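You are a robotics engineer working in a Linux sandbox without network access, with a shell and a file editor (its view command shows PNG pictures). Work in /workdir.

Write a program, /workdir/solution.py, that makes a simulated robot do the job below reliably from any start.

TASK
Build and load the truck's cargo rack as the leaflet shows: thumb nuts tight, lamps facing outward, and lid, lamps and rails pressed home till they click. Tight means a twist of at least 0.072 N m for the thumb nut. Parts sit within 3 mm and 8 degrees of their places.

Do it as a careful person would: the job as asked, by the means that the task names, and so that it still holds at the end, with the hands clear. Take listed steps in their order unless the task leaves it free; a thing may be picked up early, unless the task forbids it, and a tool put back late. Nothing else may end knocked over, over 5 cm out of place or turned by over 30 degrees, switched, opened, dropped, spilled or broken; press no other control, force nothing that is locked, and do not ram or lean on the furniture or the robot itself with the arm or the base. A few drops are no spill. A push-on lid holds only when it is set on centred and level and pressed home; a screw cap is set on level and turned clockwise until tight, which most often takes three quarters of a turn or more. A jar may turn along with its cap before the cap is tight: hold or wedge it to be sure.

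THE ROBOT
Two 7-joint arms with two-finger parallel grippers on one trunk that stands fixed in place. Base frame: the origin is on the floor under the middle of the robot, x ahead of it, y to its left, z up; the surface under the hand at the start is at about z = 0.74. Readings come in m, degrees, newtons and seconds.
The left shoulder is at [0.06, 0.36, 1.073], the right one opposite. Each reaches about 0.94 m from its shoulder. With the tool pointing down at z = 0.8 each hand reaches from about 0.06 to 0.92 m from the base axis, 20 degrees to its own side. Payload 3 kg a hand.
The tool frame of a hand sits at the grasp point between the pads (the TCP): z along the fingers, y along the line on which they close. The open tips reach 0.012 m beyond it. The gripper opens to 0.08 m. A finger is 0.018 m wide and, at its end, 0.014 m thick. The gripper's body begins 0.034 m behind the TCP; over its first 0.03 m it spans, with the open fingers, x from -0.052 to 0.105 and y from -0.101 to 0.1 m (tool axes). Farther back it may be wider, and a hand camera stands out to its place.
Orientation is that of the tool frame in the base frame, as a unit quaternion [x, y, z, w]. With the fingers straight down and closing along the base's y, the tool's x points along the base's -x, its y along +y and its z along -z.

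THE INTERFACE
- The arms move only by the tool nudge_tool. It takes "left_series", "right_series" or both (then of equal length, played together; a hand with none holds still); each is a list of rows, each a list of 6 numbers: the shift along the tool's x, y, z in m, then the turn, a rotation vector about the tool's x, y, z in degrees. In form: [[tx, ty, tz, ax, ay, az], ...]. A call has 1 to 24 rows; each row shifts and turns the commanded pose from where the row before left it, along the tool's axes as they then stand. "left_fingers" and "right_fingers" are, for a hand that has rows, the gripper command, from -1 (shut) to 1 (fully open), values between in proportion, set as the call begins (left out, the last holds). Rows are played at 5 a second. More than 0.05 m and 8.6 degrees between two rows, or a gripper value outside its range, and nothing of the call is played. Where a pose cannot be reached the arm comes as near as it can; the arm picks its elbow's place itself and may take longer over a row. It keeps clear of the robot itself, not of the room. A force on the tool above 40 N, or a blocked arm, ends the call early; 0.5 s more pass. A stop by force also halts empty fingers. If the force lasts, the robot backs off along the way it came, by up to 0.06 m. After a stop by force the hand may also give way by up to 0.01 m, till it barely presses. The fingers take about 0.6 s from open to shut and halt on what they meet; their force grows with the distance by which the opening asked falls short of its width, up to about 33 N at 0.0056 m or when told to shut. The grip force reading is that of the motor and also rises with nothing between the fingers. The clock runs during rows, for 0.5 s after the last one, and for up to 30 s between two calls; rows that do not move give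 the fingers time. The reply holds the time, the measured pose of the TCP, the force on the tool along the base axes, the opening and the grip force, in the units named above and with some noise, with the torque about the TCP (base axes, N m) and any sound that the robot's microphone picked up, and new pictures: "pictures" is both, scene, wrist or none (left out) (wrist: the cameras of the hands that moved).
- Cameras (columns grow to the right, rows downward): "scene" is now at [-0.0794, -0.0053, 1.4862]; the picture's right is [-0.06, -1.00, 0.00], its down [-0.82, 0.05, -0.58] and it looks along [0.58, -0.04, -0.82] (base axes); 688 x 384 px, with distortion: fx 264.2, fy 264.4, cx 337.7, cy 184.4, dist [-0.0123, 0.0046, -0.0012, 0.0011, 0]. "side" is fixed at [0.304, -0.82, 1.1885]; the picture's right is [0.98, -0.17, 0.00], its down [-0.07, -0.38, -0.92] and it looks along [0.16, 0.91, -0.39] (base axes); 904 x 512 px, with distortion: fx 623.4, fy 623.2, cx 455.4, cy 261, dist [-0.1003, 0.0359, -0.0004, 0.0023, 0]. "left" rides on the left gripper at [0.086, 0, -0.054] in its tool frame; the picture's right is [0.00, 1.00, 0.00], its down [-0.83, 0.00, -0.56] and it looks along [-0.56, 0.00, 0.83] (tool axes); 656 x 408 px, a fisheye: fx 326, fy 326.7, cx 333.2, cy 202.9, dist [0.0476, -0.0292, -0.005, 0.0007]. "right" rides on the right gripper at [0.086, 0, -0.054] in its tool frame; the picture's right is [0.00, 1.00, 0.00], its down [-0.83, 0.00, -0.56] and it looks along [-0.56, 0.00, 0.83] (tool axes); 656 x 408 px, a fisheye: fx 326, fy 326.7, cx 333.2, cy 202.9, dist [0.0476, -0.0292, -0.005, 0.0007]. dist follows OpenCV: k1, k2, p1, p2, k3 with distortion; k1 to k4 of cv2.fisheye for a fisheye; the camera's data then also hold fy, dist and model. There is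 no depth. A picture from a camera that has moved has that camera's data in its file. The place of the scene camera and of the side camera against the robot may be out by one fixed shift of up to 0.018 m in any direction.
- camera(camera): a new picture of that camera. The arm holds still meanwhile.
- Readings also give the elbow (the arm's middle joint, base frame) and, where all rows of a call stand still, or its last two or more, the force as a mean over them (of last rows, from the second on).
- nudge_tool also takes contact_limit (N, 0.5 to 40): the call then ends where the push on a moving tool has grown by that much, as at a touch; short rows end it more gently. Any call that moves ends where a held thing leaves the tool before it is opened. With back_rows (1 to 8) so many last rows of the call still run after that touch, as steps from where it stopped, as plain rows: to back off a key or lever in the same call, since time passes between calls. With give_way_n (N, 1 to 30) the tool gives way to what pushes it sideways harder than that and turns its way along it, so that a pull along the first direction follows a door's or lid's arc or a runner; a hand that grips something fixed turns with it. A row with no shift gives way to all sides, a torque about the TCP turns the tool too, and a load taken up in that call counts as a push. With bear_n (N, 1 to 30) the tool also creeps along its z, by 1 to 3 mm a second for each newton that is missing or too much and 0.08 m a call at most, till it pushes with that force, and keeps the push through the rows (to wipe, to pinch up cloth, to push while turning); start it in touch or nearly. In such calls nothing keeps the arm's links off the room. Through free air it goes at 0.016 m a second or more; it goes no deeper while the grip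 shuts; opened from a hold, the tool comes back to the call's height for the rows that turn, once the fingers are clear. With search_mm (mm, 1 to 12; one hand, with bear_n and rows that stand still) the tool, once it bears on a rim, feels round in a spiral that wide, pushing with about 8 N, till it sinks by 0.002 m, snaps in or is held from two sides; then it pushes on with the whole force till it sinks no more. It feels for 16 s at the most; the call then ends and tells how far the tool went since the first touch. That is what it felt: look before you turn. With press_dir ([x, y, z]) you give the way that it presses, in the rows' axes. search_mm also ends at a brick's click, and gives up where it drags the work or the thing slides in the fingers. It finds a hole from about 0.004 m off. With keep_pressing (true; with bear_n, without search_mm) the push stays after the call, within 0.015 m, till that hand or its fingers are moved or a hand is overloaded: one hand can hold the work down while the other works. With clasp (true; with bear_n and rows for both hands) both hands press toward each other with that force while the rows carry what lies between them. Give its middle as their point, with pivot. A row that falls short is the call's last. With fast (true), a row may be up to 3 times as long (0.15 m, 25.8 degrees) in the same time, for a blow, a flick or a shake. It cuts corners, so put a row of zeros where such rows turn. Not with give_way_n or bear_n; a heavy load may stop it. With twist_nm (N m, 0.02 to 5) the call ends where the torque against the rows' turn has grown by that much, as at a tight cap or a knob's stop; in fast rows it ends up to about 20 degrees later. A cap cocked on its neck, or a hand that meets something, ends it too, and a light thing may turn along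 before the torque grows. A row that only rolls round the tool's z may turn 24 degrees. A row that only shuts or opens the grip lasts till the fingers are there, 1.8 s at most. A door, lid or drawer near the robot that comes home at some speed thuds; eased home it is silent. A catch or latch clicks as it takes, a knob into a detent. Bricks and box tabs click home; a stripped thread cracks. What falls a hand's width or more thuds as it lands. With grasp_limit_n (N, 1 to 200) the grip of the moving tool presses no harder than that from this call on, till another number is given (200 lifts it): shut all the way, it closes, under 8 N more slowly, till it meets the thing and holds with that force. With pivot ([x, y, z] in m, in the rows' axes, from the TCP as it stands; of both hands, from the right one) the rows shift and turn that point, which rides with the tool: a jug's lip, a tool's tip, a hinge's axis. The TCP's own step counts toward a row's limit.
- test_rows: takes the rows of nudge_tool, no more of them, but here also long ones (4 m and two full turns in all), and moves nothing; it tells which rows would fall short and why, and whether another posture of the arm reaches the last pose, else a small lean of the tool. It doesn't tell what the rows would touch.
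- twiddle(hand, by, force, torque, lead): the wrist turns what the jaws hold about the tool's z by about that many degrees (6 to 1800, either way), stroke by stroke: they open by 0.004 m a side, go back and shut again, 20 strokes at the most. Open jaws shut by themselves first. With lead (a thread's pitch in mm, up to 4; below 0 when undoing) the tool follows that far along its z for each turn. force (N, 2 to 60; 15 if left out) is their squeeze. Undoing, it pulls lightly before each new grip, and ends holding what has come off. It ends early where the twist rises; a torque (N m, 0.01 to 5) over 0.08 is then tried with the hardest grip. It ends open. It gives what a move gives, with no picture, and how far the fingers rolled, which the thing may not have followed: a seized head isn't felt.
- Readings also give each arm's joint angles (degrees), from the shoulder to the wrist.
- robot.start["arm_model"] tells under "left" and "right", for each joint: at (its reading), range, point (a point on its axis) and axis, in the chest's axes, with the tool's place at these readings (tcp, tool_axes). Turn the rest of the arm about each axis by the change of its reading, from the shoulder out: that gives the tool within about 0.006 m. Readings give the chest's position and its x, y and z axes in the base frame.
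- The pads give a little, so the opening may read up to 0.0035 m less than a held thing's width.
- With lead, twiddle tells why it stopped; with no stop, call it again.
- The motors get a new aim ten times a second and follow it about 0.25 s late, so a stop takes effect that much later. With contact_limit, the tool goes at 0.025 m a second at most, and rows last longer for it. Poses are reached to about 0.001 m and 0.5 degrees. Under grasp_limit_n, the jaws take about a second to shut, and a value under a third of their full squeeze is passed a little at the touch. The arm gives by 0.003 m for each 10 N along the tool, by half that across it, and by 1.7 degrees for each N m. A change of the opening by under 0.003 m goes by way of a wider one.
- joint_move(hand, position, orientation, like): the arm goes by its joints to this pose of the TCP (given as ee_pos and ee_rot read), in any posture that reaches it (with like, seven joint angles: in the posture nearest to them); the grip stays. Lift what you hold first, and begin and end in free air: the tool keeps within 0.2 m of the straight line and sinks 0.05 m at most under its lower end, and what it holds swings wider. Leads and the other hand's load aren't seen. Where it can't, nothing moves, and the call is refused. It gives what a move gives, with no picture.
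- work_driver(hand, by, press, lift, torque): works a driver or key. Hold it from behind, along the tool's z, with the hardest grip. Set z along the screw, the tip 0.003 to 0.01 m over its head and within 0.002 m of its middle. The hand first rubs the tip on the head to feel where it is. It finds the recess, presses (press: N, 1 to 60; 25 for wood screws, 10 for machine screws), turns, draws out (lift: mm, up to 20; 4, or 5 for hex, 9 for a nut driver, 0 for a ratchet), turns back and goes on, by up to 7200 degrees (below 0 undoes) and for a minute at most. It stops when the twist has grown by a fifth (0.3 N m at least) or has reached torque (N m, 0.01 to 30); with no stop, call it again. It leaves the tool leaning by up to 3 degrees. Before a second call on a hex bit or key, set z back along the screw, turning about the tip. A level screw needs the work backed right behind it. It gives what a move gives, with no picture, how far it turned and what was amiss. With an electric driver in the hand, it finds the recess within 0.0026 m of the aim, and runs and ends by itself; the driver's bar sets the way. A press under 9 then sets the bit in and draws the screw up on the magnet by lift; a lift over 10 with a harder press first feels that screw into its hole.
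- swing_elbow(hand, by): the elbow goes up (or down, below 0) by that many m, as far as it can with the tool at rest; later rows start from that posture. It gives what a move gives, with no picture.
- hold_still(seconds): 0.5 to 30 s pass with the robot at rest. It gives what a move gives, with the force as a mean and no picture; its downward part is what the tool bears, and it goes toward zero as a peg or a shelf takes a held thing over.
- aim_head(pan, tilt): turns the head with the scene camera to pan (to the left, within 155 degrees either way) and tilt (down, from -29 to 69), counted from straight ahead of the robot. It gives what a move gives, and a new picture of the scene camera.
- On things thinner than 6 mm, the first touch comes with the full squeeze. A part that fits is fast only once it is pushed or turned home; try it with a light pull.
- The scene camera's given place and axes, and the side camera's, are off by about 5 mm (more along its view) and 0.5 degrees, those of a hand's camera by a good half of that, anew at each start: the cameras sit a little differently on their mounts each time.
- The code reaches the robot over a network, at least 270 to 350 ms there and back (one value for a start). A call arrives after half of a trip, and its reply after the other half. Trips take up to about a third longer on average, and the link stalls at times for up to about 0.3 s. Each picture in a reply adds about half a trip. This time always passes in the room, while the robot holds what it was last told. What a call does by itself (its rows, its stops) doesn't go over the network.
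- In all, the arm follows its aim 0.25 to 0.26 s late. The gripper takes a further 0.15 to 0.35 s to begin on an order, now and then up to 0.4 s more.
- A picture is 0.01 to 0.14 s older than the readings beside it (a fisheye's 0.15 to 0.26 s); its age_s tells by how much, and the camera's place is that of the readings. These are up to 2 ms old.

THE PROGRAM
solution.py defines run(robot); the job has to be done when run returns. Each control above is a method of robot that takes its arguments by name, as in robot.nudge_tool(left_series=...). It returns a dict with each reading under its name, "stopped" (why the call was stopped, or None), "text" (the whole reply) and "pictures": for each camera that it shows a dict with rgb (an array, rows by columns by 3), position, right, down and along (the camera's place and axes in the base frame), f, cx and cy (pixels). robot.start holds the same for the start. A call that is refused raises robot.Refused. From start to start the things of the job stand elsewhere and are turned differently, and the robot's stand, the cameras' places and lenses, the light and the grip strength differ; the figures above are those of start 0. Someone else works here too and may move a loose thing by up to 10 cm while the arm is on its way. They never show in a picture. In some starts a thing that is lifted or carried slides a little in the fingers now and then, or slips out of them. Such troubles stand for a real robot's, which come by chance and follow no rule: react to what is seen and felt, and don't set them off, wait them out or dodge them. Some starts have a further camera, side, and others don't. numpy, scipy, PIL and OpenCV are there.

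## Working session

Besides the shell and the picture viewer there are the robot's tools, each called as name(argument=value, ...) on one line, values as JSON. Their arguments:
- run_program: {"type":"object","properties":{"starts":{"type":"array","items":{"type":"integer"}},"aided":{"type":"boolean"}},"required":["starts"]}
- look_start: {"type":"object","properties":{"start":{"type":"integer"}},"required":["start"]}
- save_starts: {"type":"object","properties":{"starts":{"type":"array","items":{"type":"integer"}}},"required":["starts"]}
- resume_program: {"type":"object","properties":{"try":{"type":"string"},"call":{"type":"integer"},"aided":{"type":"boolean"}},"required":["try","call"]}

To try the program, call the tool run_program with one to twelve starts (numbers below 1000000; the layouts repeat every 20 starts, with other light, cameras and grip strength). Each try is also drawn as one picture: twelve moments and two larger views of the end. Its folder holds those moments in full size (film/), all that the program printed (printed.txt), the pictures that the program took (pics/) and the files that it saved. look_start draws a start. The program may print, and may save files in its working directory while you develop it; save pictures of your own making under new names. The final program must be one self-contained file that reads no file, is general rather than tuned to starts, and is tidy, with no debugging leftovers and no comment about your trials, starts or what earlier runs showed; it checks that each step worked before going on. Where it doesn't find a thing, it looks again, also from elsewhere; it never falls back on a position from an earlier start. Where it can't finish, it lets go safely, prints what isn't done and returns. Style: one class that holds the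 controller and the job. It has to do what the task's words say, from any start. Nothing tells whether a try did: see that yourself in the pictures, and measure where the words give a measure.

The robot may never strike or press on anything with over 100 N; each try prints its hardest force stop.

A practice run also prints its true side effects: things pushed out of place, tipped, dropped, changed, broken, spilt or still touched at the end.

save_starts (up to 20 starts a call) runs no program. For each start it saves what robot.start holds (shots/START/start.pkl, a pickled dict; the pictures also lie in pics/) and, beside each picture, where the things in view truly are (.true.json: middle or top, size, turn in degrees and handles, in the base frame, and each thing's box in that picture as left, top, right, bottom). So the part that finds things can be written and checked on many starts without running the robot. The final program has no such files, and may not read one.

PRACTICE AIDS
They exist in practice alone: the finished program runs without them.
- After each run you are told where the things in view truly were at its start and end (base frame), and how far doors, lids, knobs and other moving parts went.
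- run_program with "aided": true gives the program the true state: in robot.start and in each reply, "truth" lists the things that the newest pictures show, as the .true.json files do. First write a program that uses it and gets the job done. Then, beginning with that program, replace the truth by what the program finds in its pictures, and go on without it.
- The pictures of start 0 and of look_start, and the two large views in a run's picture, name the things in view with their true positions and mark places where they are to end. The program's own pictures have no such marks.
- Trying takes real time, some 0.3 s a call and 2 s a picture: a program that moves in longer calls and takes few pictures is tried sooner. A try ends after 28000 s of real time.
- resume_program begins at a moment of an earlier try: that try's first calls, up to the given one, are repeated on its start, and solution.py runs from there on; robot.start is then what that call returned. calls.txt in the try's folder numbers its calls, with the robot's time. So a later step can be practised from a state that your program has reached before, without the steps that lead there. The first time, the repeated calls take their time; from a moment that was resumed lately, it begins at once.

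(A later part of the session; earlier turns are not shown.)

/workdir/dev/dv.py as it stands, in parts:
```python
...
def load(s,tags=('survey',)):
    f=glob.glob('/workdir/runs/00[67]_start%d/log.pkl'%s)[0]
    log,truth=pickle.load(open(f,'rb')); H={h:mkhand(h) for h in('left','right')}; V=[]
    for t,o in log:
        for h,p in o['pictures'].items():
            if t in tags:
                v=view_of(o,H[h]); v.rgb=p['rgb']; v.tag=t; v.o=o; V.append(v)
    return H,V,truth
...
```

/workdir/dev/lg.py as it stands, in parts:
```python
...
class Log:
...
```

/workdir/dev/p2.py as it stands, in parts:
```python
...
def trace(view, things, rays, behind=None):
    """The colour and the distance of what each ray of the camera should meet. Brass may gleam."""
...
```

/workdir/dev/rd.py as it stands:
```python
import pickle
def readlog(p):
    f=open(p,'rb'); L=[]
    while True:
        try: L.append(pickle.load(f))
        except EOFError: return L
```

```bash
cd /workdir; mkdir -p dev/old/r19; cp dev/p?.py dev/old/r19/; ls runs/020_start69; grep -n "" runs/020_start69/trace.txt | awk -F: '{ $1=""; print }' | grep -A40 "^ 98 t" | cut -c1-260; cat dev/sm.py; cat dev/ed.py; cat dev/fk.py; cat dev/lg.py
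```

```text
calls.txt
film
film.png
log.pkl
pics
printed.txt
solution.py
trace.txt
 98 t411/956 nudge left=12 fast=True -> [409.3,6.8,969.5] F[0.5,0.5,-0.4] M[0.01,0.01,-0.06] w21.1 q3,7=[31,-70]
 99 t416/963 nudge right=18 fast=True fingers=-0.2 -> [409.5,-41.9,968.7] F[-0.1,0.5,0.3] M[-0.01,-0.01,0.02] w31.5 q3,7=[-100,-126]
 100 t420/968 nudge right=15 contact=3 -> [409.1,-7.5,969.5] F[-1.1,-1.0,0.5] M[-0.03,-0.03,0.02] w31.5 q3,7=[-99,-126]
 101 t422/970 nudge right=2 fingers=-1.0 -> [408.8,-7.1,969.4] F[-0.24,0.15,0.11] M[0.05,0.02,0.04] w20.9 q3,7=[-99,-126]
       ## grip -0.9 [-0.08 -1.59 0.763 0.335 -0.09 0.06]
 102 t423/972 nudge left=2 fingers=-0.2 -> [409.2,7.0,969.4] F[-0.01,-0.2,0.07] M[-0.01,-0.03,0.03] w32.2 q3,7=[31,-71]
 103 t425/974 nudge left=4 -> [408.2,78.2,969.3] F[-0.8,0.1,0.7] M[0.0,0.02,0.0] w32.2 q3,7=[26,-70]
 104 t429/979 nudge left=15 fast=True -> [459.0,449.7,1299.1] F[0.9,0.5,0.8] M[-0.01,0.0,0.01] w32.2 q3,7=[18,-20]
       ## elbow 0.3062
 105 t432/983 swing hand=right by=0.3 -> [409.0,-7.3,969.6] F[-0.2,-0.4,0.6] M[0.05,0.02,0.0] w20.9 q3,7=[-104,-166]
       ## elbow 0.1595 [-0.1 -0.2 -0.00 -0.115 -0.115 -0.00]
 106 t436/988 nudge right=14 fast=True -> [660.5,25.1,865.8] F[-0.7,0.5,-0.5] M[-0.02,-0.03,0.01] w20.9 q3,7=[-90,-69] | right hand out of reach, approached as far as the arm can  row 10 (row 10  joint 1 at its end (1 is at the shoulder); short by 0.005 m and 
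       ## SETBACK the hand fell short of its goal
       ## elbow 0.1794
 107 t437/990 swing hand=right by=0.3 -> [659.8,25.1,865.9] F[-0.4,0.2,-0.7] M[-0.01,0.01,-0.01] w20.9 q3,7=[-92,-70] | right hand out of reach, approached as far as the arm can  row 1
       ## elbow 0.1804 [-0.488 0.504 -0.09 -0.09 -0.211 0.00]
 108 t438/992 nudge right=16 fast=True -> [659.0,26.5,865.6] F[0.1,0.0,0.0] M[0.02,0.02,-0.01] w20.9 q3,7=[-92,-67] | right hand out of reach, approached as far as the arm can  row 2 (row 2  joint 1 at its end (1 is at the shoulder); short by 0.014 m and 6.0 d
       ## SETBACK the hand fell short of its goal
       ## elbow 0.1808
 109 t440/993 swing hand=right by=0.3 -> [659.1,26.4,865.5] F[0.7,0.5,-0.2] M[0.0,0.01,0.0] w20.9 q3,7=[-92,-67] | right hand out of reach, approached as far as the arm can  row 1
       ## elbow 0.1808 [0.144 -0.01 0.0959 -0.00 0.00 -0.00]
 110 t441/995 nudge right=16 fast=True -> [657.6,28.0,865.5] F[0.0,-0.6,-0.5] M[-0.02,0.03,-0.01] w20.9 q3,7=[-92,-64] | right hand out of reach, approached as far as the arm can  row 2 (row 2  joint 1 at its end (1 is at the shoulder); short by 0.013 m and 6.
       ## SETBACK the hand fell short of its goal
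       ## elbow 0.1816
 111 t442/996 swing hand=right by=0.3 -> [657.7,28.0,865.4] F[-0.6,-0.6,0.3] M[0.01,0.0,0.0] w20.9 q3,7=[-92,-64] | right hand out of reach, approached as far as the arm can  row 1
       ## elbow 0.1816 [0.07 -0.08 0.0981 0.00 -0.00 -0.00]
 112 t444/998 nudge right=16 fast=True -> [651.4,33.0,865.2] F[0.2,-0.1,-0.7] M[0.0,0.0,-0.02] w20.9 q3,7=[-87,-57] | right hand out of reach, approached as far as the arm can  row 2 (row 2  joint 1 at its end (1 is at the shoulder); short by 0.008 m and 3.0 d
       ## SETBACK the hand fell short of its goal
       ## GIVEUP thumb nut
       ## elbow 0.1852
 113 t445/1000 swing hand=right by=0.3 -> [651.0,33.2,865.7] F[0.1,0.1,0.3] M[0.03,-0.01,0.03] w20.9 q3,7=[-93,-57] | right hand out of reach, approached as far as the arm can  row 1
       ## elbow 0.186 [-0.398 0.221 -0.493 -0.00 -0.00 -0.00]
 114 t446/1002 nudge right=15 fast=True -> [648.6,35.7,865.1] F[0.7,0.9,-0.3] M[0.01,0.0,0.0] w20.9 q3,7=[-89,-53] | right hand out of reach, approached as far as the arm can  row 2 (row 2  joint 1 at its end (1 is at the shoulder); short by 0.012 m and 6.0 de
       ## SETBACK the hand fell short of its goal
       ## elbow 0.1867
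 115 t448/1003 swing hand=right by=0.3 -> [648.6,35.8,865.2] F[-0.5,-0.6,-0.2] M[-0.01,-0.01,0.0] w20.9 q3,7=[-91,-54] | right hand out of reach, approached as far as the arm can  row 1
       ## elbow 0.1882 [-0.09 -0.05 -0.0975 0.00 0.00 0.00]
 116 t449/1005 nudge right=15 fast=True -> [645.2,37.8,865.6] F[0.8,-0.2,0.1] M[-0.01,-0.02,-0.01] w20.9 q3,7=[-91,-50] | right hand out of reach, approached as far as the arm can  row 2 (row 2  joint 1 at its end (1 is at the shoulder); short by 0.012 m and 6
       ## SETBACK the hand fell short of its goal
       ## elbow 0.1907
 117 t450/1006 swing hand=right by=0.3 -> [645.4,37.7,865.6] F[0.0,0.1,-0.4] M[-0.02,0.04,0.0] w20.9 q3,7=[-91,-50] | right hand out of reach, approached as far as the arm can  row 1
"""one line per part from trace.txt;  sm.py [-q] RUN...   (-q: only lines with something unusual)"""
import sys,re,glob
def nums(s): return [float(x) for x in re.findall(r'-?\d+\.?\d*(?:e-?\d+)?',s)]
def v(a,idx): return ','.join('%.1f'%a[i] for i in idx)
Q='-q' in sys.argv
for f in [f for run in sys.argv[1:] if run[0]!='-' for f in sorted(glob.glob('/workdir/runs/%s/trace.txt'%run))]:
    out=['== '+f.split('/')[-2]]; n=0; sb=0; fin=[]
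    for l in open(f):
        l=l.strip()
        if not l.startswith('##'):
            n=int(l.split()[0])
            for w in ('thud','pop','crack'):
                if 'heard' in l and w in l.split('heard')[1]: out[-1]+=' '+w.upper()
            continue
        k,*r=l[3:].split(' ',1); r=r[0] if r else ''; a=nums(r)
        if k=='PART':
            m=re.match(r'(.*) (left|right) (\S+)',r); out.append('%3d %-6s %s c%.0f'%(n+1,m[1].split()[-1][:6] if 'can' not in m[1] else m[1][:5],m[2][0],float(m[3]))+(' TILT%.0f'%a[-3] if a[-3]>1 else '')+(' lean%.0f>%.0f'%(a[-2],a[-1]) if abs(a[-2])+abs(a[-1])>1 else ''))
        elif k=='look': out[-1]+=' L%.2f'%a[0]+('(%s)'%v(a,(1,2,6)) if max(abs(a[1]),abs(a[2]),abs(a[6])/3)>2 else '')
        elif k=='grip': out[-1]+=' G%.1f'%a[0]+('(%s)'%v(a,(1,2,3)) if max(map(abs,a[1:4]))>2 else '')
        elif k=='deck': out[-1]+=' D%.2f'%a[0]+('(%s)'%v(a,(1,2,6)) if max(abs(a[1]),abs(a[2]),abs(a[6])*2)>2 else '')
        elif k=='held': out[-1]+=' H%.2f'%a[0]+(' SLID%.2f(%s)'%(a[7],v(a,(8,9,10))) if a[7]>a[0]+0.05 else '')
        elif k=='at':
            s=' @%s%s'%(v(a,(0,1,2)),'*'*int(a[6]))
            if not out[-1].endswith(s): out[-1]+=s
        elif k=='check':
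            if ' C0' in out[-1][-30:] or ' C-' in out[-1][-30:] or fin or out[-1].count(' D')>=3 and 'rail' in out[-1] and ' C' in out[-1]: fin.append('%s %.2f'%(r.split(']')[1].split()[-1][:4],a[0]))
            else: out[-1]+=' C%.2f'%a[0]+('(%s)'%v(a,(1,2,3,6)) if max(abs(a[1]),abs(a[2]),abs(a[3]),abs(a[6])/2)>2 else '')
        elif k=='screwed': out[-1]+=' S'+r
        elif k=='SETBACK':
            out[-1]+=' !!%d %s'%(n,r[:60]); sb+=1
            if sb>50: break
        elif k in('known','found','sweep'): pass
        elif k in('guess','examine'): out.append('      %d %s %s'%(n,k.upper(),r))
        else: out[-1]+=' %s:%s'%(k.upper(),r[:100])
    if Q: out=[o for i,o in enumerate(out) if i==0 or re.search('!!|SLID|POP|THUD|CRACK|GUESS|EXAMINE|TILT|PRESS| c[2-9]\\d|[LHCD]0\\.[012]',o) or o.count(' H')>1]
    print('\n'.join(out)+('\n   final: '+', '.join(fin) if fin else ''))
"""tiny edit helper: sub(file, old, new)"""
def sub(f, old, new, n=1):
    s = open('/workdir/dev/' + f).read()
    assert s.count(old) >= 1 and (n == 0 or s.count(old) == n), (f, s.count(old), old)
    open('/workdir/dev/' + f, 'w').write(s.replace(old, new))
"""offline job from the survey of a logged run (cached)"""
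from lg import *
import os
def note(*a): pass
RUNS={}
for f in sorted(glob.glob('/workdir/runs/01[2-7]_start*/log.pkl'))+sorted(glob.glob('/workdir/runs/008_start*/log.pkl')):
    r=f.split('/')[-2]
    if r!='015_start10': RUNS.setdefault(int(r.split('start')[1])%20,r)
def mkjob(lay,fresh=False):
    run=RUNS[lay]; st=pickle.load(open('/workdir/shots/%d/start.pkl'%lay,'rb')); f='/tmp/job_%d.pkl'%lay
    class R:
        start=st; Refused=KeyError; n=0
        def nudge_tool(s,**kw):
            s.n+=1; o=L.by[s.n][3]
            return {**o,'pictures':{h:{**p,'rgb':cv2.imdecode(p['rgb'],1)} for h,p in o['pictures'].items()}}
    RackBuilder.take_stock.__globals__['note']=note
    job=RackBuilder(R())
    if fresh or not os.path.exists(f):
        L=Log(run); job.find_missing=lambda v:None; job.take_stock()
        pickle.dump((job.table,job.boards,job.bare,job.cells,[(t.kind.name,t.pose,t.score) for t in job.scene]),open(f,'wb'))
    job.table,job.boards,job.bare,job.cells,sc=pickle.load(open(f,'rb')); job.scene=[new_thing(ALL[k],p) for k,p,s in sc]; job.deck=job.scene[0]; job.area=among(job.scene)
    return job
if __name__=='__main__':
    for lay in map(int,sys.argv[1:]):
        t=time.time(); job=mkjob(lay,True); print(lay,RUNS[lay],len(job.scene),[t.kind.name for t in job.scene if 'holder' in t.kind.name],'%.0f s'%(time.time()-t),flush=True)
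"""read dev logs back into views and scenes"""
from dv import *
from rd import readlog
def tl(o,h):
    p=frame(o[h+'_ee_pos']); p[:3,:3]=Rotation.from_quat(o[h+'_ee_rot']).as_matrix(); return p
class Log:
    def __init__(s,run):
        s.L=readlog(glob.glob('/workdir/runs/%s/log.pkl'%run)[0]); s.by={l[0]:l for l in s.L}
        s.H={h:mkhand(h) for h in('left','right')}
        for h in s.H: s.H[h].camera.pose=s.L[-1][4]['mounts'][h]
    def view(s,n,h=None):
        o=s.by[n][3]; h=h or list(o['pictures'])[0]
        p=o['pictures'][h]; p={**p,'rgb':cv2.imdecode(p['rgb'],1)}
        v=view_of({**o,'pictures':{h:p}},s.H[h]); v.rgb=p['rgb']; v.o=o; v.n=n; return v
    def scene(s,n):
        n=min(k for k in s.by if k>=n)
        K=ALL
        return [Bag(kind=K[k],model=K[k].model,pose=p,hand=s.H.get(h),place=(pl+[None])[0],step=(pl+[None,None])[1],examined=False,score=0) for k,p,h,*pl in s.by[n][4]['scene']]
    def pics(s): return [l[0] for l in s.L if l[3]['pictures']]
```

```bash
cd /workdir; grep -c "## elbow" runs/019*/trace.txt runs/020*/trace.txt runs/01[67]*/trace.txt; grep -h -B1 -A2 "## elbow" runs/019*/trace.txt runs/020_start{60,61,62,67,71,72,78}/trace.txt | cut -c1-170 | head -80; grep -h "joint" runs/0{17,19,20}*/trace.txt | grep -v nudge | grep -v swing | grep -v test_ | cut -c1-250 | head
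```

```text
runs/019_start63/trace.txt:0
runs/019_start66/trace.txt:6
runs/019_start68/trace.txt:0
runs/019_start70/trace.txt:14
runs/019_start75/trace.txt:2
runs/019_start76/trace.txt:2
runs/020_start60/trace.txt:10
runs/020_start61/trace.txt:8
runs/020_start62/trace.txt:8
runs/020_start67/trace.txt:26
runs/020_start69/trace.txt:114
runs/020_start71/trace.txt:8
runs/020_start72/trace.txt:32
runs/020_start78/trace.txt:18
runs/016_start46/trace.txt:4
runs/016_start50/trace.txt:8
runs/016_start51/trace.txt:0
runs/016_start54/trace.txt:4
runs/016_start56/trace.txt:0
runs/016_start57/trace.txt:10
runs/016_start58/trace.txt:0
runs/016_start59/trace.txt:0
runs/017_start20/trace.txt:38
runs/017_start21/trace.txt:4
runs/017_start22/trace.txt:150
runs/017_start23/trace.txt:42
runs/017_start47/trace.txt:24
runs/017_start48/trace.txt:26
      ## check 0.3833 [-0.537 -0.02 -0.08 0.162 -0.11 -2.4] green can
      ## elbow 0.1322
187 t548/772 swing hand=left by=0.3 -> [538.3,54.1,865.0] F[-0.4,1.2,-0.6] M[0.05,-0.03,0.01] w38.6 q3,7=[31,-133] | left hand out of reach, approached as far as the arm 
      ## elbow 0.06784 [0.4 0.098 -0.201 -0.115 -0.00 -0.114]
188 t0/772 test_ left=4 | every row is in reach
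189 t0/772 test_ left=10 | every row is in reach
--
      ## check 0.4326 [0.234 -0.16 -0.641 0.01 -0.07 0.05] gas bottle
      ## elbow 0.1167
262 t740/959 swing hand=right by=0.3 -> [504.9,-73.6,865.0] F[-0.6,0.3,0.5] M[-0.02,0.04,-0.01] w30.3 q3,7=[37,-43] | right hand out of reach, approached as far as the ar
      ## elbow 0.06849 [-0.197 -0.5 -0.901 0.00 -0.162 -0.00]
263 t0/959 test_ right=4 | every row is in reach
264 t0/960 test_ right=10 | every row is in reach
--
      ## check 0.4457 [-0.01 -0.01 0.887 -0.02 0.569 0.01] rail
      ## elbow 0.1075
337 t945/1167 swing hand=right by=0.3 -> [606.9,-35.3,864.8] F[0.6,0.6,0.2] M[-0.01,0.0,0.0] w11.4 q3,7=[3,-58] | right hand out of reach, approached as far as the arm ca
      ## elbow 0.006353 [-0.401 -0.101 -0.197 0.08 -0.08 -0.00]
338 t0/1167 test_ right=4 | every row is in reach
339 t0/1168 test_ right=10 | every row is in reach
--
      ## check 0.4098 [-0.515 -0.996 -0.624 0.135 -0.109 0.182] blue can
      ## elbow 0.1502
199 t626/794 swing hand=left by=0.3 -> [465.6,257.5,865.1] F[-0.1,0.2,-0.7] M[0.01,0.05,0.03] w38.2 q3,7=[69,-153] | left hand out of reach, approached as far as the arm 
      ## elbow 0.03783 [0.09 0.204 -0.101 -0.114 -0.00 0.115]
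200 t0/795 test_ left=4 | every row is in reach
201 t0/795 test_ left=10 | every row is in reach
--
      ## check 0.3812 [-1.48 -1.69 3.83 0.127 0.03 0.195] green can
      ## elbow 0.1889
212 t658/824 swing hand=left by=0.3 -> [429.9,253.3,864.2] F[0.5,1.0,0.1] M[-0.06,0.01,-0.01] w39.4 q3,7=[80,1] | left hand out of reach, approached as far as the arm can
      ## elbow 0.05797 [-0.209 0.395 0.101 -0.00 0.00 0.00]
213 t0/825 test_ left=4 | every row is in reach
214 t0/825 test_ left=12 | every row is in reach
--
      ## check 0.2806 [-0.984 0.598 -3 -0.08 -0.07 -0.409] cool box
      ## elbow 0.1119
237 t721/881 swing hand=left by=0.3 -> [399.8,190.0,864.4] F[0.3,-0.5,0.5] M[0.03,0.0,-0.01] w37.1 q3,7=[75,-78] | left hand out of reach, approached as far as the arm ca
      ## elbow 0.05402 [-0.00 0.0995 0.1 0.00 0.00 0.00]
238 t0/881 test_ left=4 | every row is in reach
239 t0/881 test_ left=10 | every row is in reach
--
      ## check 0.6181 [0.259 0.601 1.68 -0.07 -0.02 0.162] tool chest
      ## elbow 0.178
262 t786/943 swing hand=left by=0.3 -> [462.4,88.8,864.4] F[0.1,0.3,0.6] M[-0.03,0.02,-0.02] w26.2 q3,7=[131,17] | left hand out of reach, approached as far as the arm ca
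      ## elbow 0.07682 [-0.301 0.293 -0.404 0.00 -0.00 -0.00]
263 t0/943 test_ left=4 | every row is in reach
264 t0/944 test_ left=10 | every row is in reach
--
      ## check 0.4613 [0.158 0.175 -1.28 -0.223 0.08 -0.136] extinguisher
      ## elbow 0.1961
276 t824/994 swing hand=left by=0.3 -> [401.2,85.3,864.0] F[1.2,-0.3,0.1] M[-0.01,-0.02,0.0] w17.9 q3,7=[143,34] | left hand out of reach, approached as far as the arm ca
      ## elbow 0.02603 [-0.419 0.686 -0.405 -0.344 -0.01 -0.00]
277 t0/994 test_ left=4 | every row is in reach
278 t0/995 test_ left=10 | every row is in reach
--
      ## check 0.435 [0.374 0.06 -0.553 -0.01 0.06 -0.886] lamp
      ## elbow 0.1613
301 t886/1052 swing hand=left by=0.3 -> [485.8,51.3,865.1] F[-0.3,-0.1,-0.3] M[0.01,0.0,0.0] w16.3 q3,7=[140,20] | left hand out of reach, approached as far as the arm ca
      ## elbow 0.07377 [-0.503 0.291 -0.303 0.00 -0.115 -0.00]
302 t0/1053 test_ left=4 | every row is in reach
303 t0/1053 test_ left=10 | every row is in reach
--
      ## check 0.4988 [0.25 -0.376 -1.68 0.03 -0.00 1.03] lamp
      ## elbow 0.1036
314 t919/1082 swing hand=left by=0.3 -> [450.3,49.6,864.2] F[0.2,0.5,-0.9] M[0.02,-0.02,-0.01] w17.0 q3,7=[150,-148] | left hand out of reach, approached as far as the ar
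      ## elbow 0.04156 [0.191 0.208 -0.1 0.00 0.00 -0.00]
315 t0/1082 test_ left=4 | every row is in reach
316 t0/1083 test_ left=10 | every row is in reach
--
      ## check 0.3574 [0.493 0.105 -1.62 0.01 0.08 -0.381] cool box
      ## elbow 0.1468
199 t567/758 swing hand=right by=0.3 -> [514.5,13.9,864.2] F[0.4,0.1,0.1] M[-0.02,-0.03,-0.01] w38.5 q3,7=[27,-35] | right hand out of reach, approached as far as the arm
      ## elbow 0.06149 [0.09 -0.304 0.00 -0.00 -0.162 0.00]
200 t0/759 test_ right=4 | every row is in reach
201 t0/759 test_ right=10 | every row is in reach
--
      ## check 0.5014 [0.445 0.01 1.42 -0.03 -0.154 -0.105] rail
      ## elbow 0.1089
311 t838/1004 swing hand=left by=0.3 -> [604.2,59.8,864.2] F[-0.1,0.4,0.0] M[0.03,0.01,0.0] w11.0 q3,7=[28,-49] | left hand out of reach, approached as far as the arm can
```

```bash
cd /workdir/dev; cat dv.py rd.py; python3 - <<'E'
from lg import *
L=Log('020_start69')
for n in range(96,108):
    o=L.by[n][3]
    if 'right_joint angles' in o: print(n,L.by[n][1],o['right_joint angles'],o['right_elbow'],o['right_ee_pos'])
import pickle
st=pickle.load(open('/workdir/shots/0/start.pkl','rb'))
print(st['arm_model']['right'])
E
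```

```text
"""dev helpers"""
import pickle,glob,sys,time
for f in ('p1','p2','p3','p4','p5'):
    try: exec(open('/workdir/dev/%s.py'%f).read())
    except FileNotFoundError: pass
from geo import save,sheet,label,gam
np.set_printoptions(precision=2,suppress=True,linewidth=200)
def mkhand(n): return Bag(name=n,camera=Bag(pose=MOUNT.copy()),wood=np.array([130,110,85.],np.float32))
def load(s,tags=('survey',)):
    f=glob.glob('/workdir/runs/00[67]_start%d/log.pkl'%s)[0]
    log,truth=pickle.load(open(f,'rb')); H={h:mkhand(h) for h in('left','right')}; V=[]
    for t,o in log:
        for h,p in o['pictures'].items():
            if t in tags:
                v=view_of(o,H[h]); v.rgb=p['rgb']; v.tag=t; v.o=o; V.append(v)
    return H,V,truth
STARTS=[0,1,2,3,105,106,108,112,113,115,117,119]
def overlay(v,things,centre=None,half=None,size=400,g=0.75,scene=(),step=None):
    C=eye_pose(v); P=[]
    for t in things:
        G=seen_pose(v,t); X,_=outline(t.model,inv(G)[:3,3],step or (half/22 if half else 0.002)); c=apply(G,X)
        P.append(c[trace(v,[*things,*scene],unit(c))[1]>norm(c,axis=1)-0.0008])
    c=np.concatenate(P) if P else np.zeros((0,3))
    if half is None:
        k=size/656; im=cv2.resize(gam(v.rgb,g),None,fx=k,fy=k,interpolation=cv2.INTER_CUBIC); uv=(pixels(v,c)+.5)*k-.5
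    else:
        o=apply(seen_pose(v,things[0]),things[0].model.middle) if centre is None else apply(inv(C),centre)
        a=unit(o); up=C[2,:3]; r=unit(np.cross(a,up)); d=np.cross(a,r)
        s=(np.arange(size)-size/2+.5)*2*half/size
        m=pixels(v,o+s[None,:,None]*r+s[:,None,None]*d).astype(np.float32)
        im=gam(cv2.remap(v.rgb,m[...,0],m[...,1],cv2.INTER_CUBIC),g)
        q=c*(norm(o)/(c@a))[:,None]; uv=np.c_[q@r,q@d]*size/2/half+size/2-.5
    for u in uv:
        if np.all(abs(u)<5000): cv2.circle(im,(int(u[0]*16),int(u[1]*16)),10,(0,255,0),-1,cv2.LINE_AA,4)
    return im

MODELS={'cargo rack deck':DECK,'sand ladder':LADDER,'red jerry can':CANS['red'],'green jerry can':CANS['green'],'blue jerry can':CANS['blue'],'model cool box':BOX,'model gas bottle':BOTTLE,'model fire extinguisher':EXTINGUISHER,'model tool chest':CHEST,'thumb nut':NUT,'cool box lid':LID,'model spot lamp':LAMP}
def from_truth(t): return Bag(name=t['name'],model=MODELS[t['name']],pose=frame((*t['centre'][:2],t['foot_top_z'][0]),t['yaw']),hand=None)
ALL={**KINDS,'deck':PLATFORM,**{k.name:k for k in [*HOLDERS.values(),*FURNISHINGS]}}
def note(*a): pass
import pickle
def readlog(p):
    f=open(p,'rb'); L=[]
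    while True:
        try: L.append(pickle.load(f))
        except EOFError: return L
96 nudge_tool [-4.5, -24.3, -6.1, 109.7, -2.5, 94.5, -10.5] [0.0052, -0.3606, 1.3939] [0.4605, -0.4506, 1.2998]
97 nudge_tool [-4.5, -24.3, -6.1, 109.7, -2.5, 94.5, -10.5] [0.0052, -0.3606, 1.3939] [0.4605, -0.4506, 1.2998]
98 nudge_tool [-4.5, -24.3, -6.1, 109.7, -2.5, 94.5, -10.5] [0.0043, -0.3615, 1.396] [0.4605, -0.4506, 1.2998]
99 nudge_tool [109.9, -91.6, -99.9, 157.5, 26.0, 3.5, -125.8] [0.2433, -0.6283, 1.048] [0.4095, -0.0419, 0.9687]
100 nudge_tool [117.0, -95.5, -99.3, 155.1, 25.2, -2.3, -126.0] [0.2743, -0.6033, 1.0295] [0.4091, -0.0075, 0.9695]
101 nudge_tool [117.0, -95.5, -99.3, 155.0, 25.2, -2.2, -125.9] [0.2743, -0.6033, 1.0295] [0.4088, -0.0071, 0.9694]
102 nudge_tool [117.0, -95.6, -99.3, 155.1, 25.2, -2.4, -126.0] [0.2743, -0.6033, 1.0295] [0.4088, -0.0072, 0.9694]
103 nudge_tool [117.0, -95.6, -99.3, 155.1, 25.2, -2.4, -126.0] [0.2743, -0.6033, 1.0295] [0.4089, -0.007, 0.9694]
104 nudge_tool [117.0, -95.6, -99.3, 155.1, 25.1, -2.4, -125.9] [0.2743, -0.6033, 1.0295] [0.4088, -0.0073, 0.9695]
105 swing_elbow [129.1, -33.1, -104.4, 147.4, 100.1, 53.2, -166.2] [0.2403, -0.4588, 1.3282] [0.409, -0.0073, 0.9696]
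106 nudge_tool [163.8, -89.8, -90.4, 80.7, -88.4, 89.1, -69.4] [0.3881, -0.365, 1.0707] [0.6605, 0.0251, 0.8658]
107 swing_elbow [163.7, -88.6, -91.6, 80.8, -86.8, 88.1, -69.6] [0.384, -0.3688, 1.0778] [0.6598, 0.0251, 0.8659]
{'at': [5.92, 8.96, 2.78, 114.8, -0.52, 56.25, 8.94], 'range': [[-164.0, 164.0], [-99.0, 99.0], [-164.0, 164.0], [6.0, 174.0], [-164.0, 164.0], [-33.0, 179.0], [-209.0, 119.0]], 'point': [[0.06, -0.36, 0.0], [0.06, -0.36, 0.0], [0.109, -0.3549, 0.3121], [0.1895, -0.3425, 0.2993], [0.5503, -0.2865, 0.1545], [0.5503, -0.2865, 0.1545], [0.6372, -0.2728, 0.0475]], 'axis': [[0.0, 0.0, 1.0], [-0.1031, 0.9947, 0.0], [0.155, 0.0161, 0.9878], [-0.1507, 0.9886, 0.0076], [0.8213, 0.1294, -0.5557], [-0.1557, 0.9878, 0.0], [-0.0001, 0.0, -1.0]], 'slides': [False, False, False, False, False, False, False], 'tcp': [0.6372, -0.2728, -0.0525], 'tool_axes': [[-1.0, -0.0003, 0.0001], [-0.0003, 1.0, 0.0], [-0.0001, 0.0, -1.0]]}
```

```bash
cd /workdir; python3 - <<'E'
import glob,re
import numpy as np
P=[]
for f in sorted(glob.glob('runs/0[12][0679]_*/trace.txt')):
    L=open(f).read().split('\n')
    for i,l in enumerate(L):
        if ' swing ' in l and '## elbow' in L[i-1] and '## elbow' in L[i+1]:
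            a=float(L[i-1].split()[2]); b=float(L[i+1].split()[2])
            P.append((f[5:16],int(l.split()[0]),a,b,l.split('q3,7=')[1].split(']')[0]))
print(len(P))
seen={}
for p in P:
    if p[3]>0.09 or p[2]>0.21:
        seen[p[0]]=seen.get(p[0],0)+1
        if seen[p[0]]<4: print(p)
E
grep -h " joint " runs/0*/trace.txt | cut -c1-220 | tail -12
```

```text
279
('017_start20', 297, 0.1641, 0.1, '[148,3')
('017_start20', 305, 0.1623, 0.09029, '[151,1')
('017_start20', 447, 0.2223, 0.06088, '[56,-118')
('017_start22', 288, 0.137, 0.09002, '[151,0')
('017_start22', 305, 0.1378, 0.09188, '[152,1')
('017_start22', 417, 0.1398, 0.09245, '[151,1')
('017_start48', 164, 0.1367, 0.1212, '[125,-1')
('017_start48', 369, 0.1624, 0.09876, '[149,3')
('020_start67', 424, 0.2311, 0.02932, '[-22,36')
('020_start69', 105, 0.3062, 0.1595, '[-104,-166')
('020_start69', 107, 0.1794, 0.1804, '[-92,-70')
('020_start69', 109, 0.1808, 0.1808, '[-92,-67')
('020_start72', 416, 0.2459, 0.06098, '[58,-30')
124 t459/1017 nudge right=14 fast=True -> [640.1,43.3,865.4] F[0.4,-0.2,0.3] M[-0.01,0.01,0.01] w20.9 q3,7=[-91,-41] | right hand out of reach, approached as far as the arm can: row 1 (row 1: joint 1 at its end (1 is at 
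126 t464/1024 nudge right=14 fast=True -> [639.2,43.2,865.4] F[1.0,0.2,0.4] M[0.02,0.04,0.01] w20.9 q3,7=[-91,-39] | right hand out of reach, approached as far as the arm can: row 1 (row 1: joint 1 at its end (1 is at th
128 t466/1027 nudge right=14 fast=True -> [637.8,43.9,865.2] F[-0.4,-0.1,-0.3] M[0.01,0.04,0.0] w20.9 q3,7=[-91,-37] | right hand out of reach, approached as far as the arm can: row 1 (row 1: joint 1 at its end (1 is at 
130 t468/1030 nudge right=14 fast=True -> [637.8,45.4,864.9] F[-0.8,-0.6,-0.1] M[-0.01,-0.01,0.02] w20.9 q3,7=[-92,-36] | right hand out of reach, approached as far as the arm can: row 1 (row 1: joint 1 at its end (1 is 
132 t471/1033 nudge right=14 fast=True -> [637.2,45.4,865.9] F[0.0,-0.1,-0.4] M[0.02,0.03,-0.03] w20.9 q3,7=[-91,-35] | right hand out of reach, approached as far as the arm can: row 1 (row 1: joint 1 at its end (1 is at
134 t473/1036 nudge right=14 fast=True -> [635.9,46.1,865.4] F[0.4,0.7,-0.1] M[0.0,0.01,0.02] w20.9 q3,7=[-91,-34] | right hand out of reach, approached as far as the arm can: row 1 (row 1: joint 1 at its end (1 is at th
136 t476/1038 nudge right=14 fast=True -> [635.1,47.2,865.3] F[-0.3,0.0,0.2] M[0.01,0.0,0.01] w20.9 q3,7=[-92,-33] | right hand out of reach, approached as far as the arm can: row 1 (row 1: joint 1 at its end (1 is at th
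138 t478/1041 nudge right=14 fast=True -> [634.2,47.3,865.2] F[0.0,0.1,1.2] M[-0.03,0.05,0.02] w20.9 q3,7=[-92,-32] | right hand out of reach, approached as far as the arm can: row 1 (row 1: joint 1 at its end (1 is at t
140 t480/1044 nudge right=14 fast=True -> [634.1,47.3,865.1] F[-0.9,0.3,-0.5] M[0.02,-0.03,0.04] w20.9 q3,7=[-92,-30] | right hand out of reach, approached as far as the arm can: row 1 (row 1: joint 1 at its end (1 is at
142 t483/1046 nudge right=14 fast=True -> [633.4,48.8,865.2] F[0.0,-0.2,-0.3] M[0.05,-0.01,-0.01] w20.9 q3,7=[-92,-29] | right hand out of reach, approached as far as the arm can: row 1 (row 1: joint 1 at its end (1 is a
144 t485/1050 nudge right=14 fast=True -> [632.6,48.7,865.1] F[0.2,0.3,-0.5] M[0.0,0.01,0.0] w20.9 q3,7=[-92,-28] | right hand out of reach, approached as far as the arm can: row 1 (row 1: joint 1 at its end (1 is at the
146 t488/1053 nudge right=13 fast=True -> [627.7,51.4,865.3] F[-0.1,0.7,-1.0] M[-0.05,-0.05,0.0] w20.9 q3,7=[-89,-24] | right hand out of reach, approached as far as the arm can: row 2 (row 2: joint 1 at its end (1 is at
```

```bash
cd /workdir; grep -E "^[0-9]+ t[0-9/]+ joint" runs/0*/trace.txt | cut -c1-250 | tail -8; grep -l joint_move runs/*/calls.txt | tr '\n' ' '; grep -h -B2 -A1 joint_move runs/0*/calls.txt | head -30 | cut -c1-250
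```

```text
runs/015_start10/trace.txt:43 t110/64 joint hand=right positio=[0.46,-0.45,1.3] orienta=[0,1,0,0] like=[-13,-25,0,110,0,95,-13] -> [460.0,-449.9,1299.7] F[-0.2,-0.6,0.0] M[0.0,-0.01,0.0] w79.8 q3,7=[-1,-12]
runs/016_start57/trace.txt:233 t721/1090 joint hand=right positio=[0.46,-0.45,1.3] orienta=[0,1,0,0] like=[-13,-25,0,110,0,95,-13] -> [459.9,-449.9,1300.1] F[0.1,1.1,1.0] M[0.0,0.01,0.0] w79.7 q3,7=[0,-12]
runs/005_start0/calls.txt runs/006_start0/calls.txt runs/006_start1/calls.txt runs/006_start2/calls.txt runs/006_start3/calls.txt runs/015_start10/calls.txt runs/016_start57/calls.txt 1 1.9 s joint_move
2 4.0 s joint_move
3 5.2 s nudge_tool
--
23 35.5 s nudge_tool
24 36.7 s nudge_tool
25 39.6 s joint_move
26 41.5 s nudge_tool
27 42.8 s nudge_tool
28 45.2 s joint_move
29 47.0 s nudge_tool
30 48.5 s nudge_tool
31 51.0 s joint_move
32 52.8 s nudge_tool
33 54.2 s nudge_tool
34 56.3 s joint_move
35 58.1 s nudge_tool
36 59.5 s nudge_tool
37 64.7 s joint_move
38 66.5 s nudge_tool
39 67.9 s nudge_tool
40 70.7 s joint_move
41 72.5 s nudge_tool
42 73.9 s nudge_tool
43 75.2 s nudge_tool
44 78.4 s joint_move
45 80.2 s nudge_tool
46 81.5 s nudge_tool
47 83.5 s joint_move
48 85.3 s nudge_tool
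```

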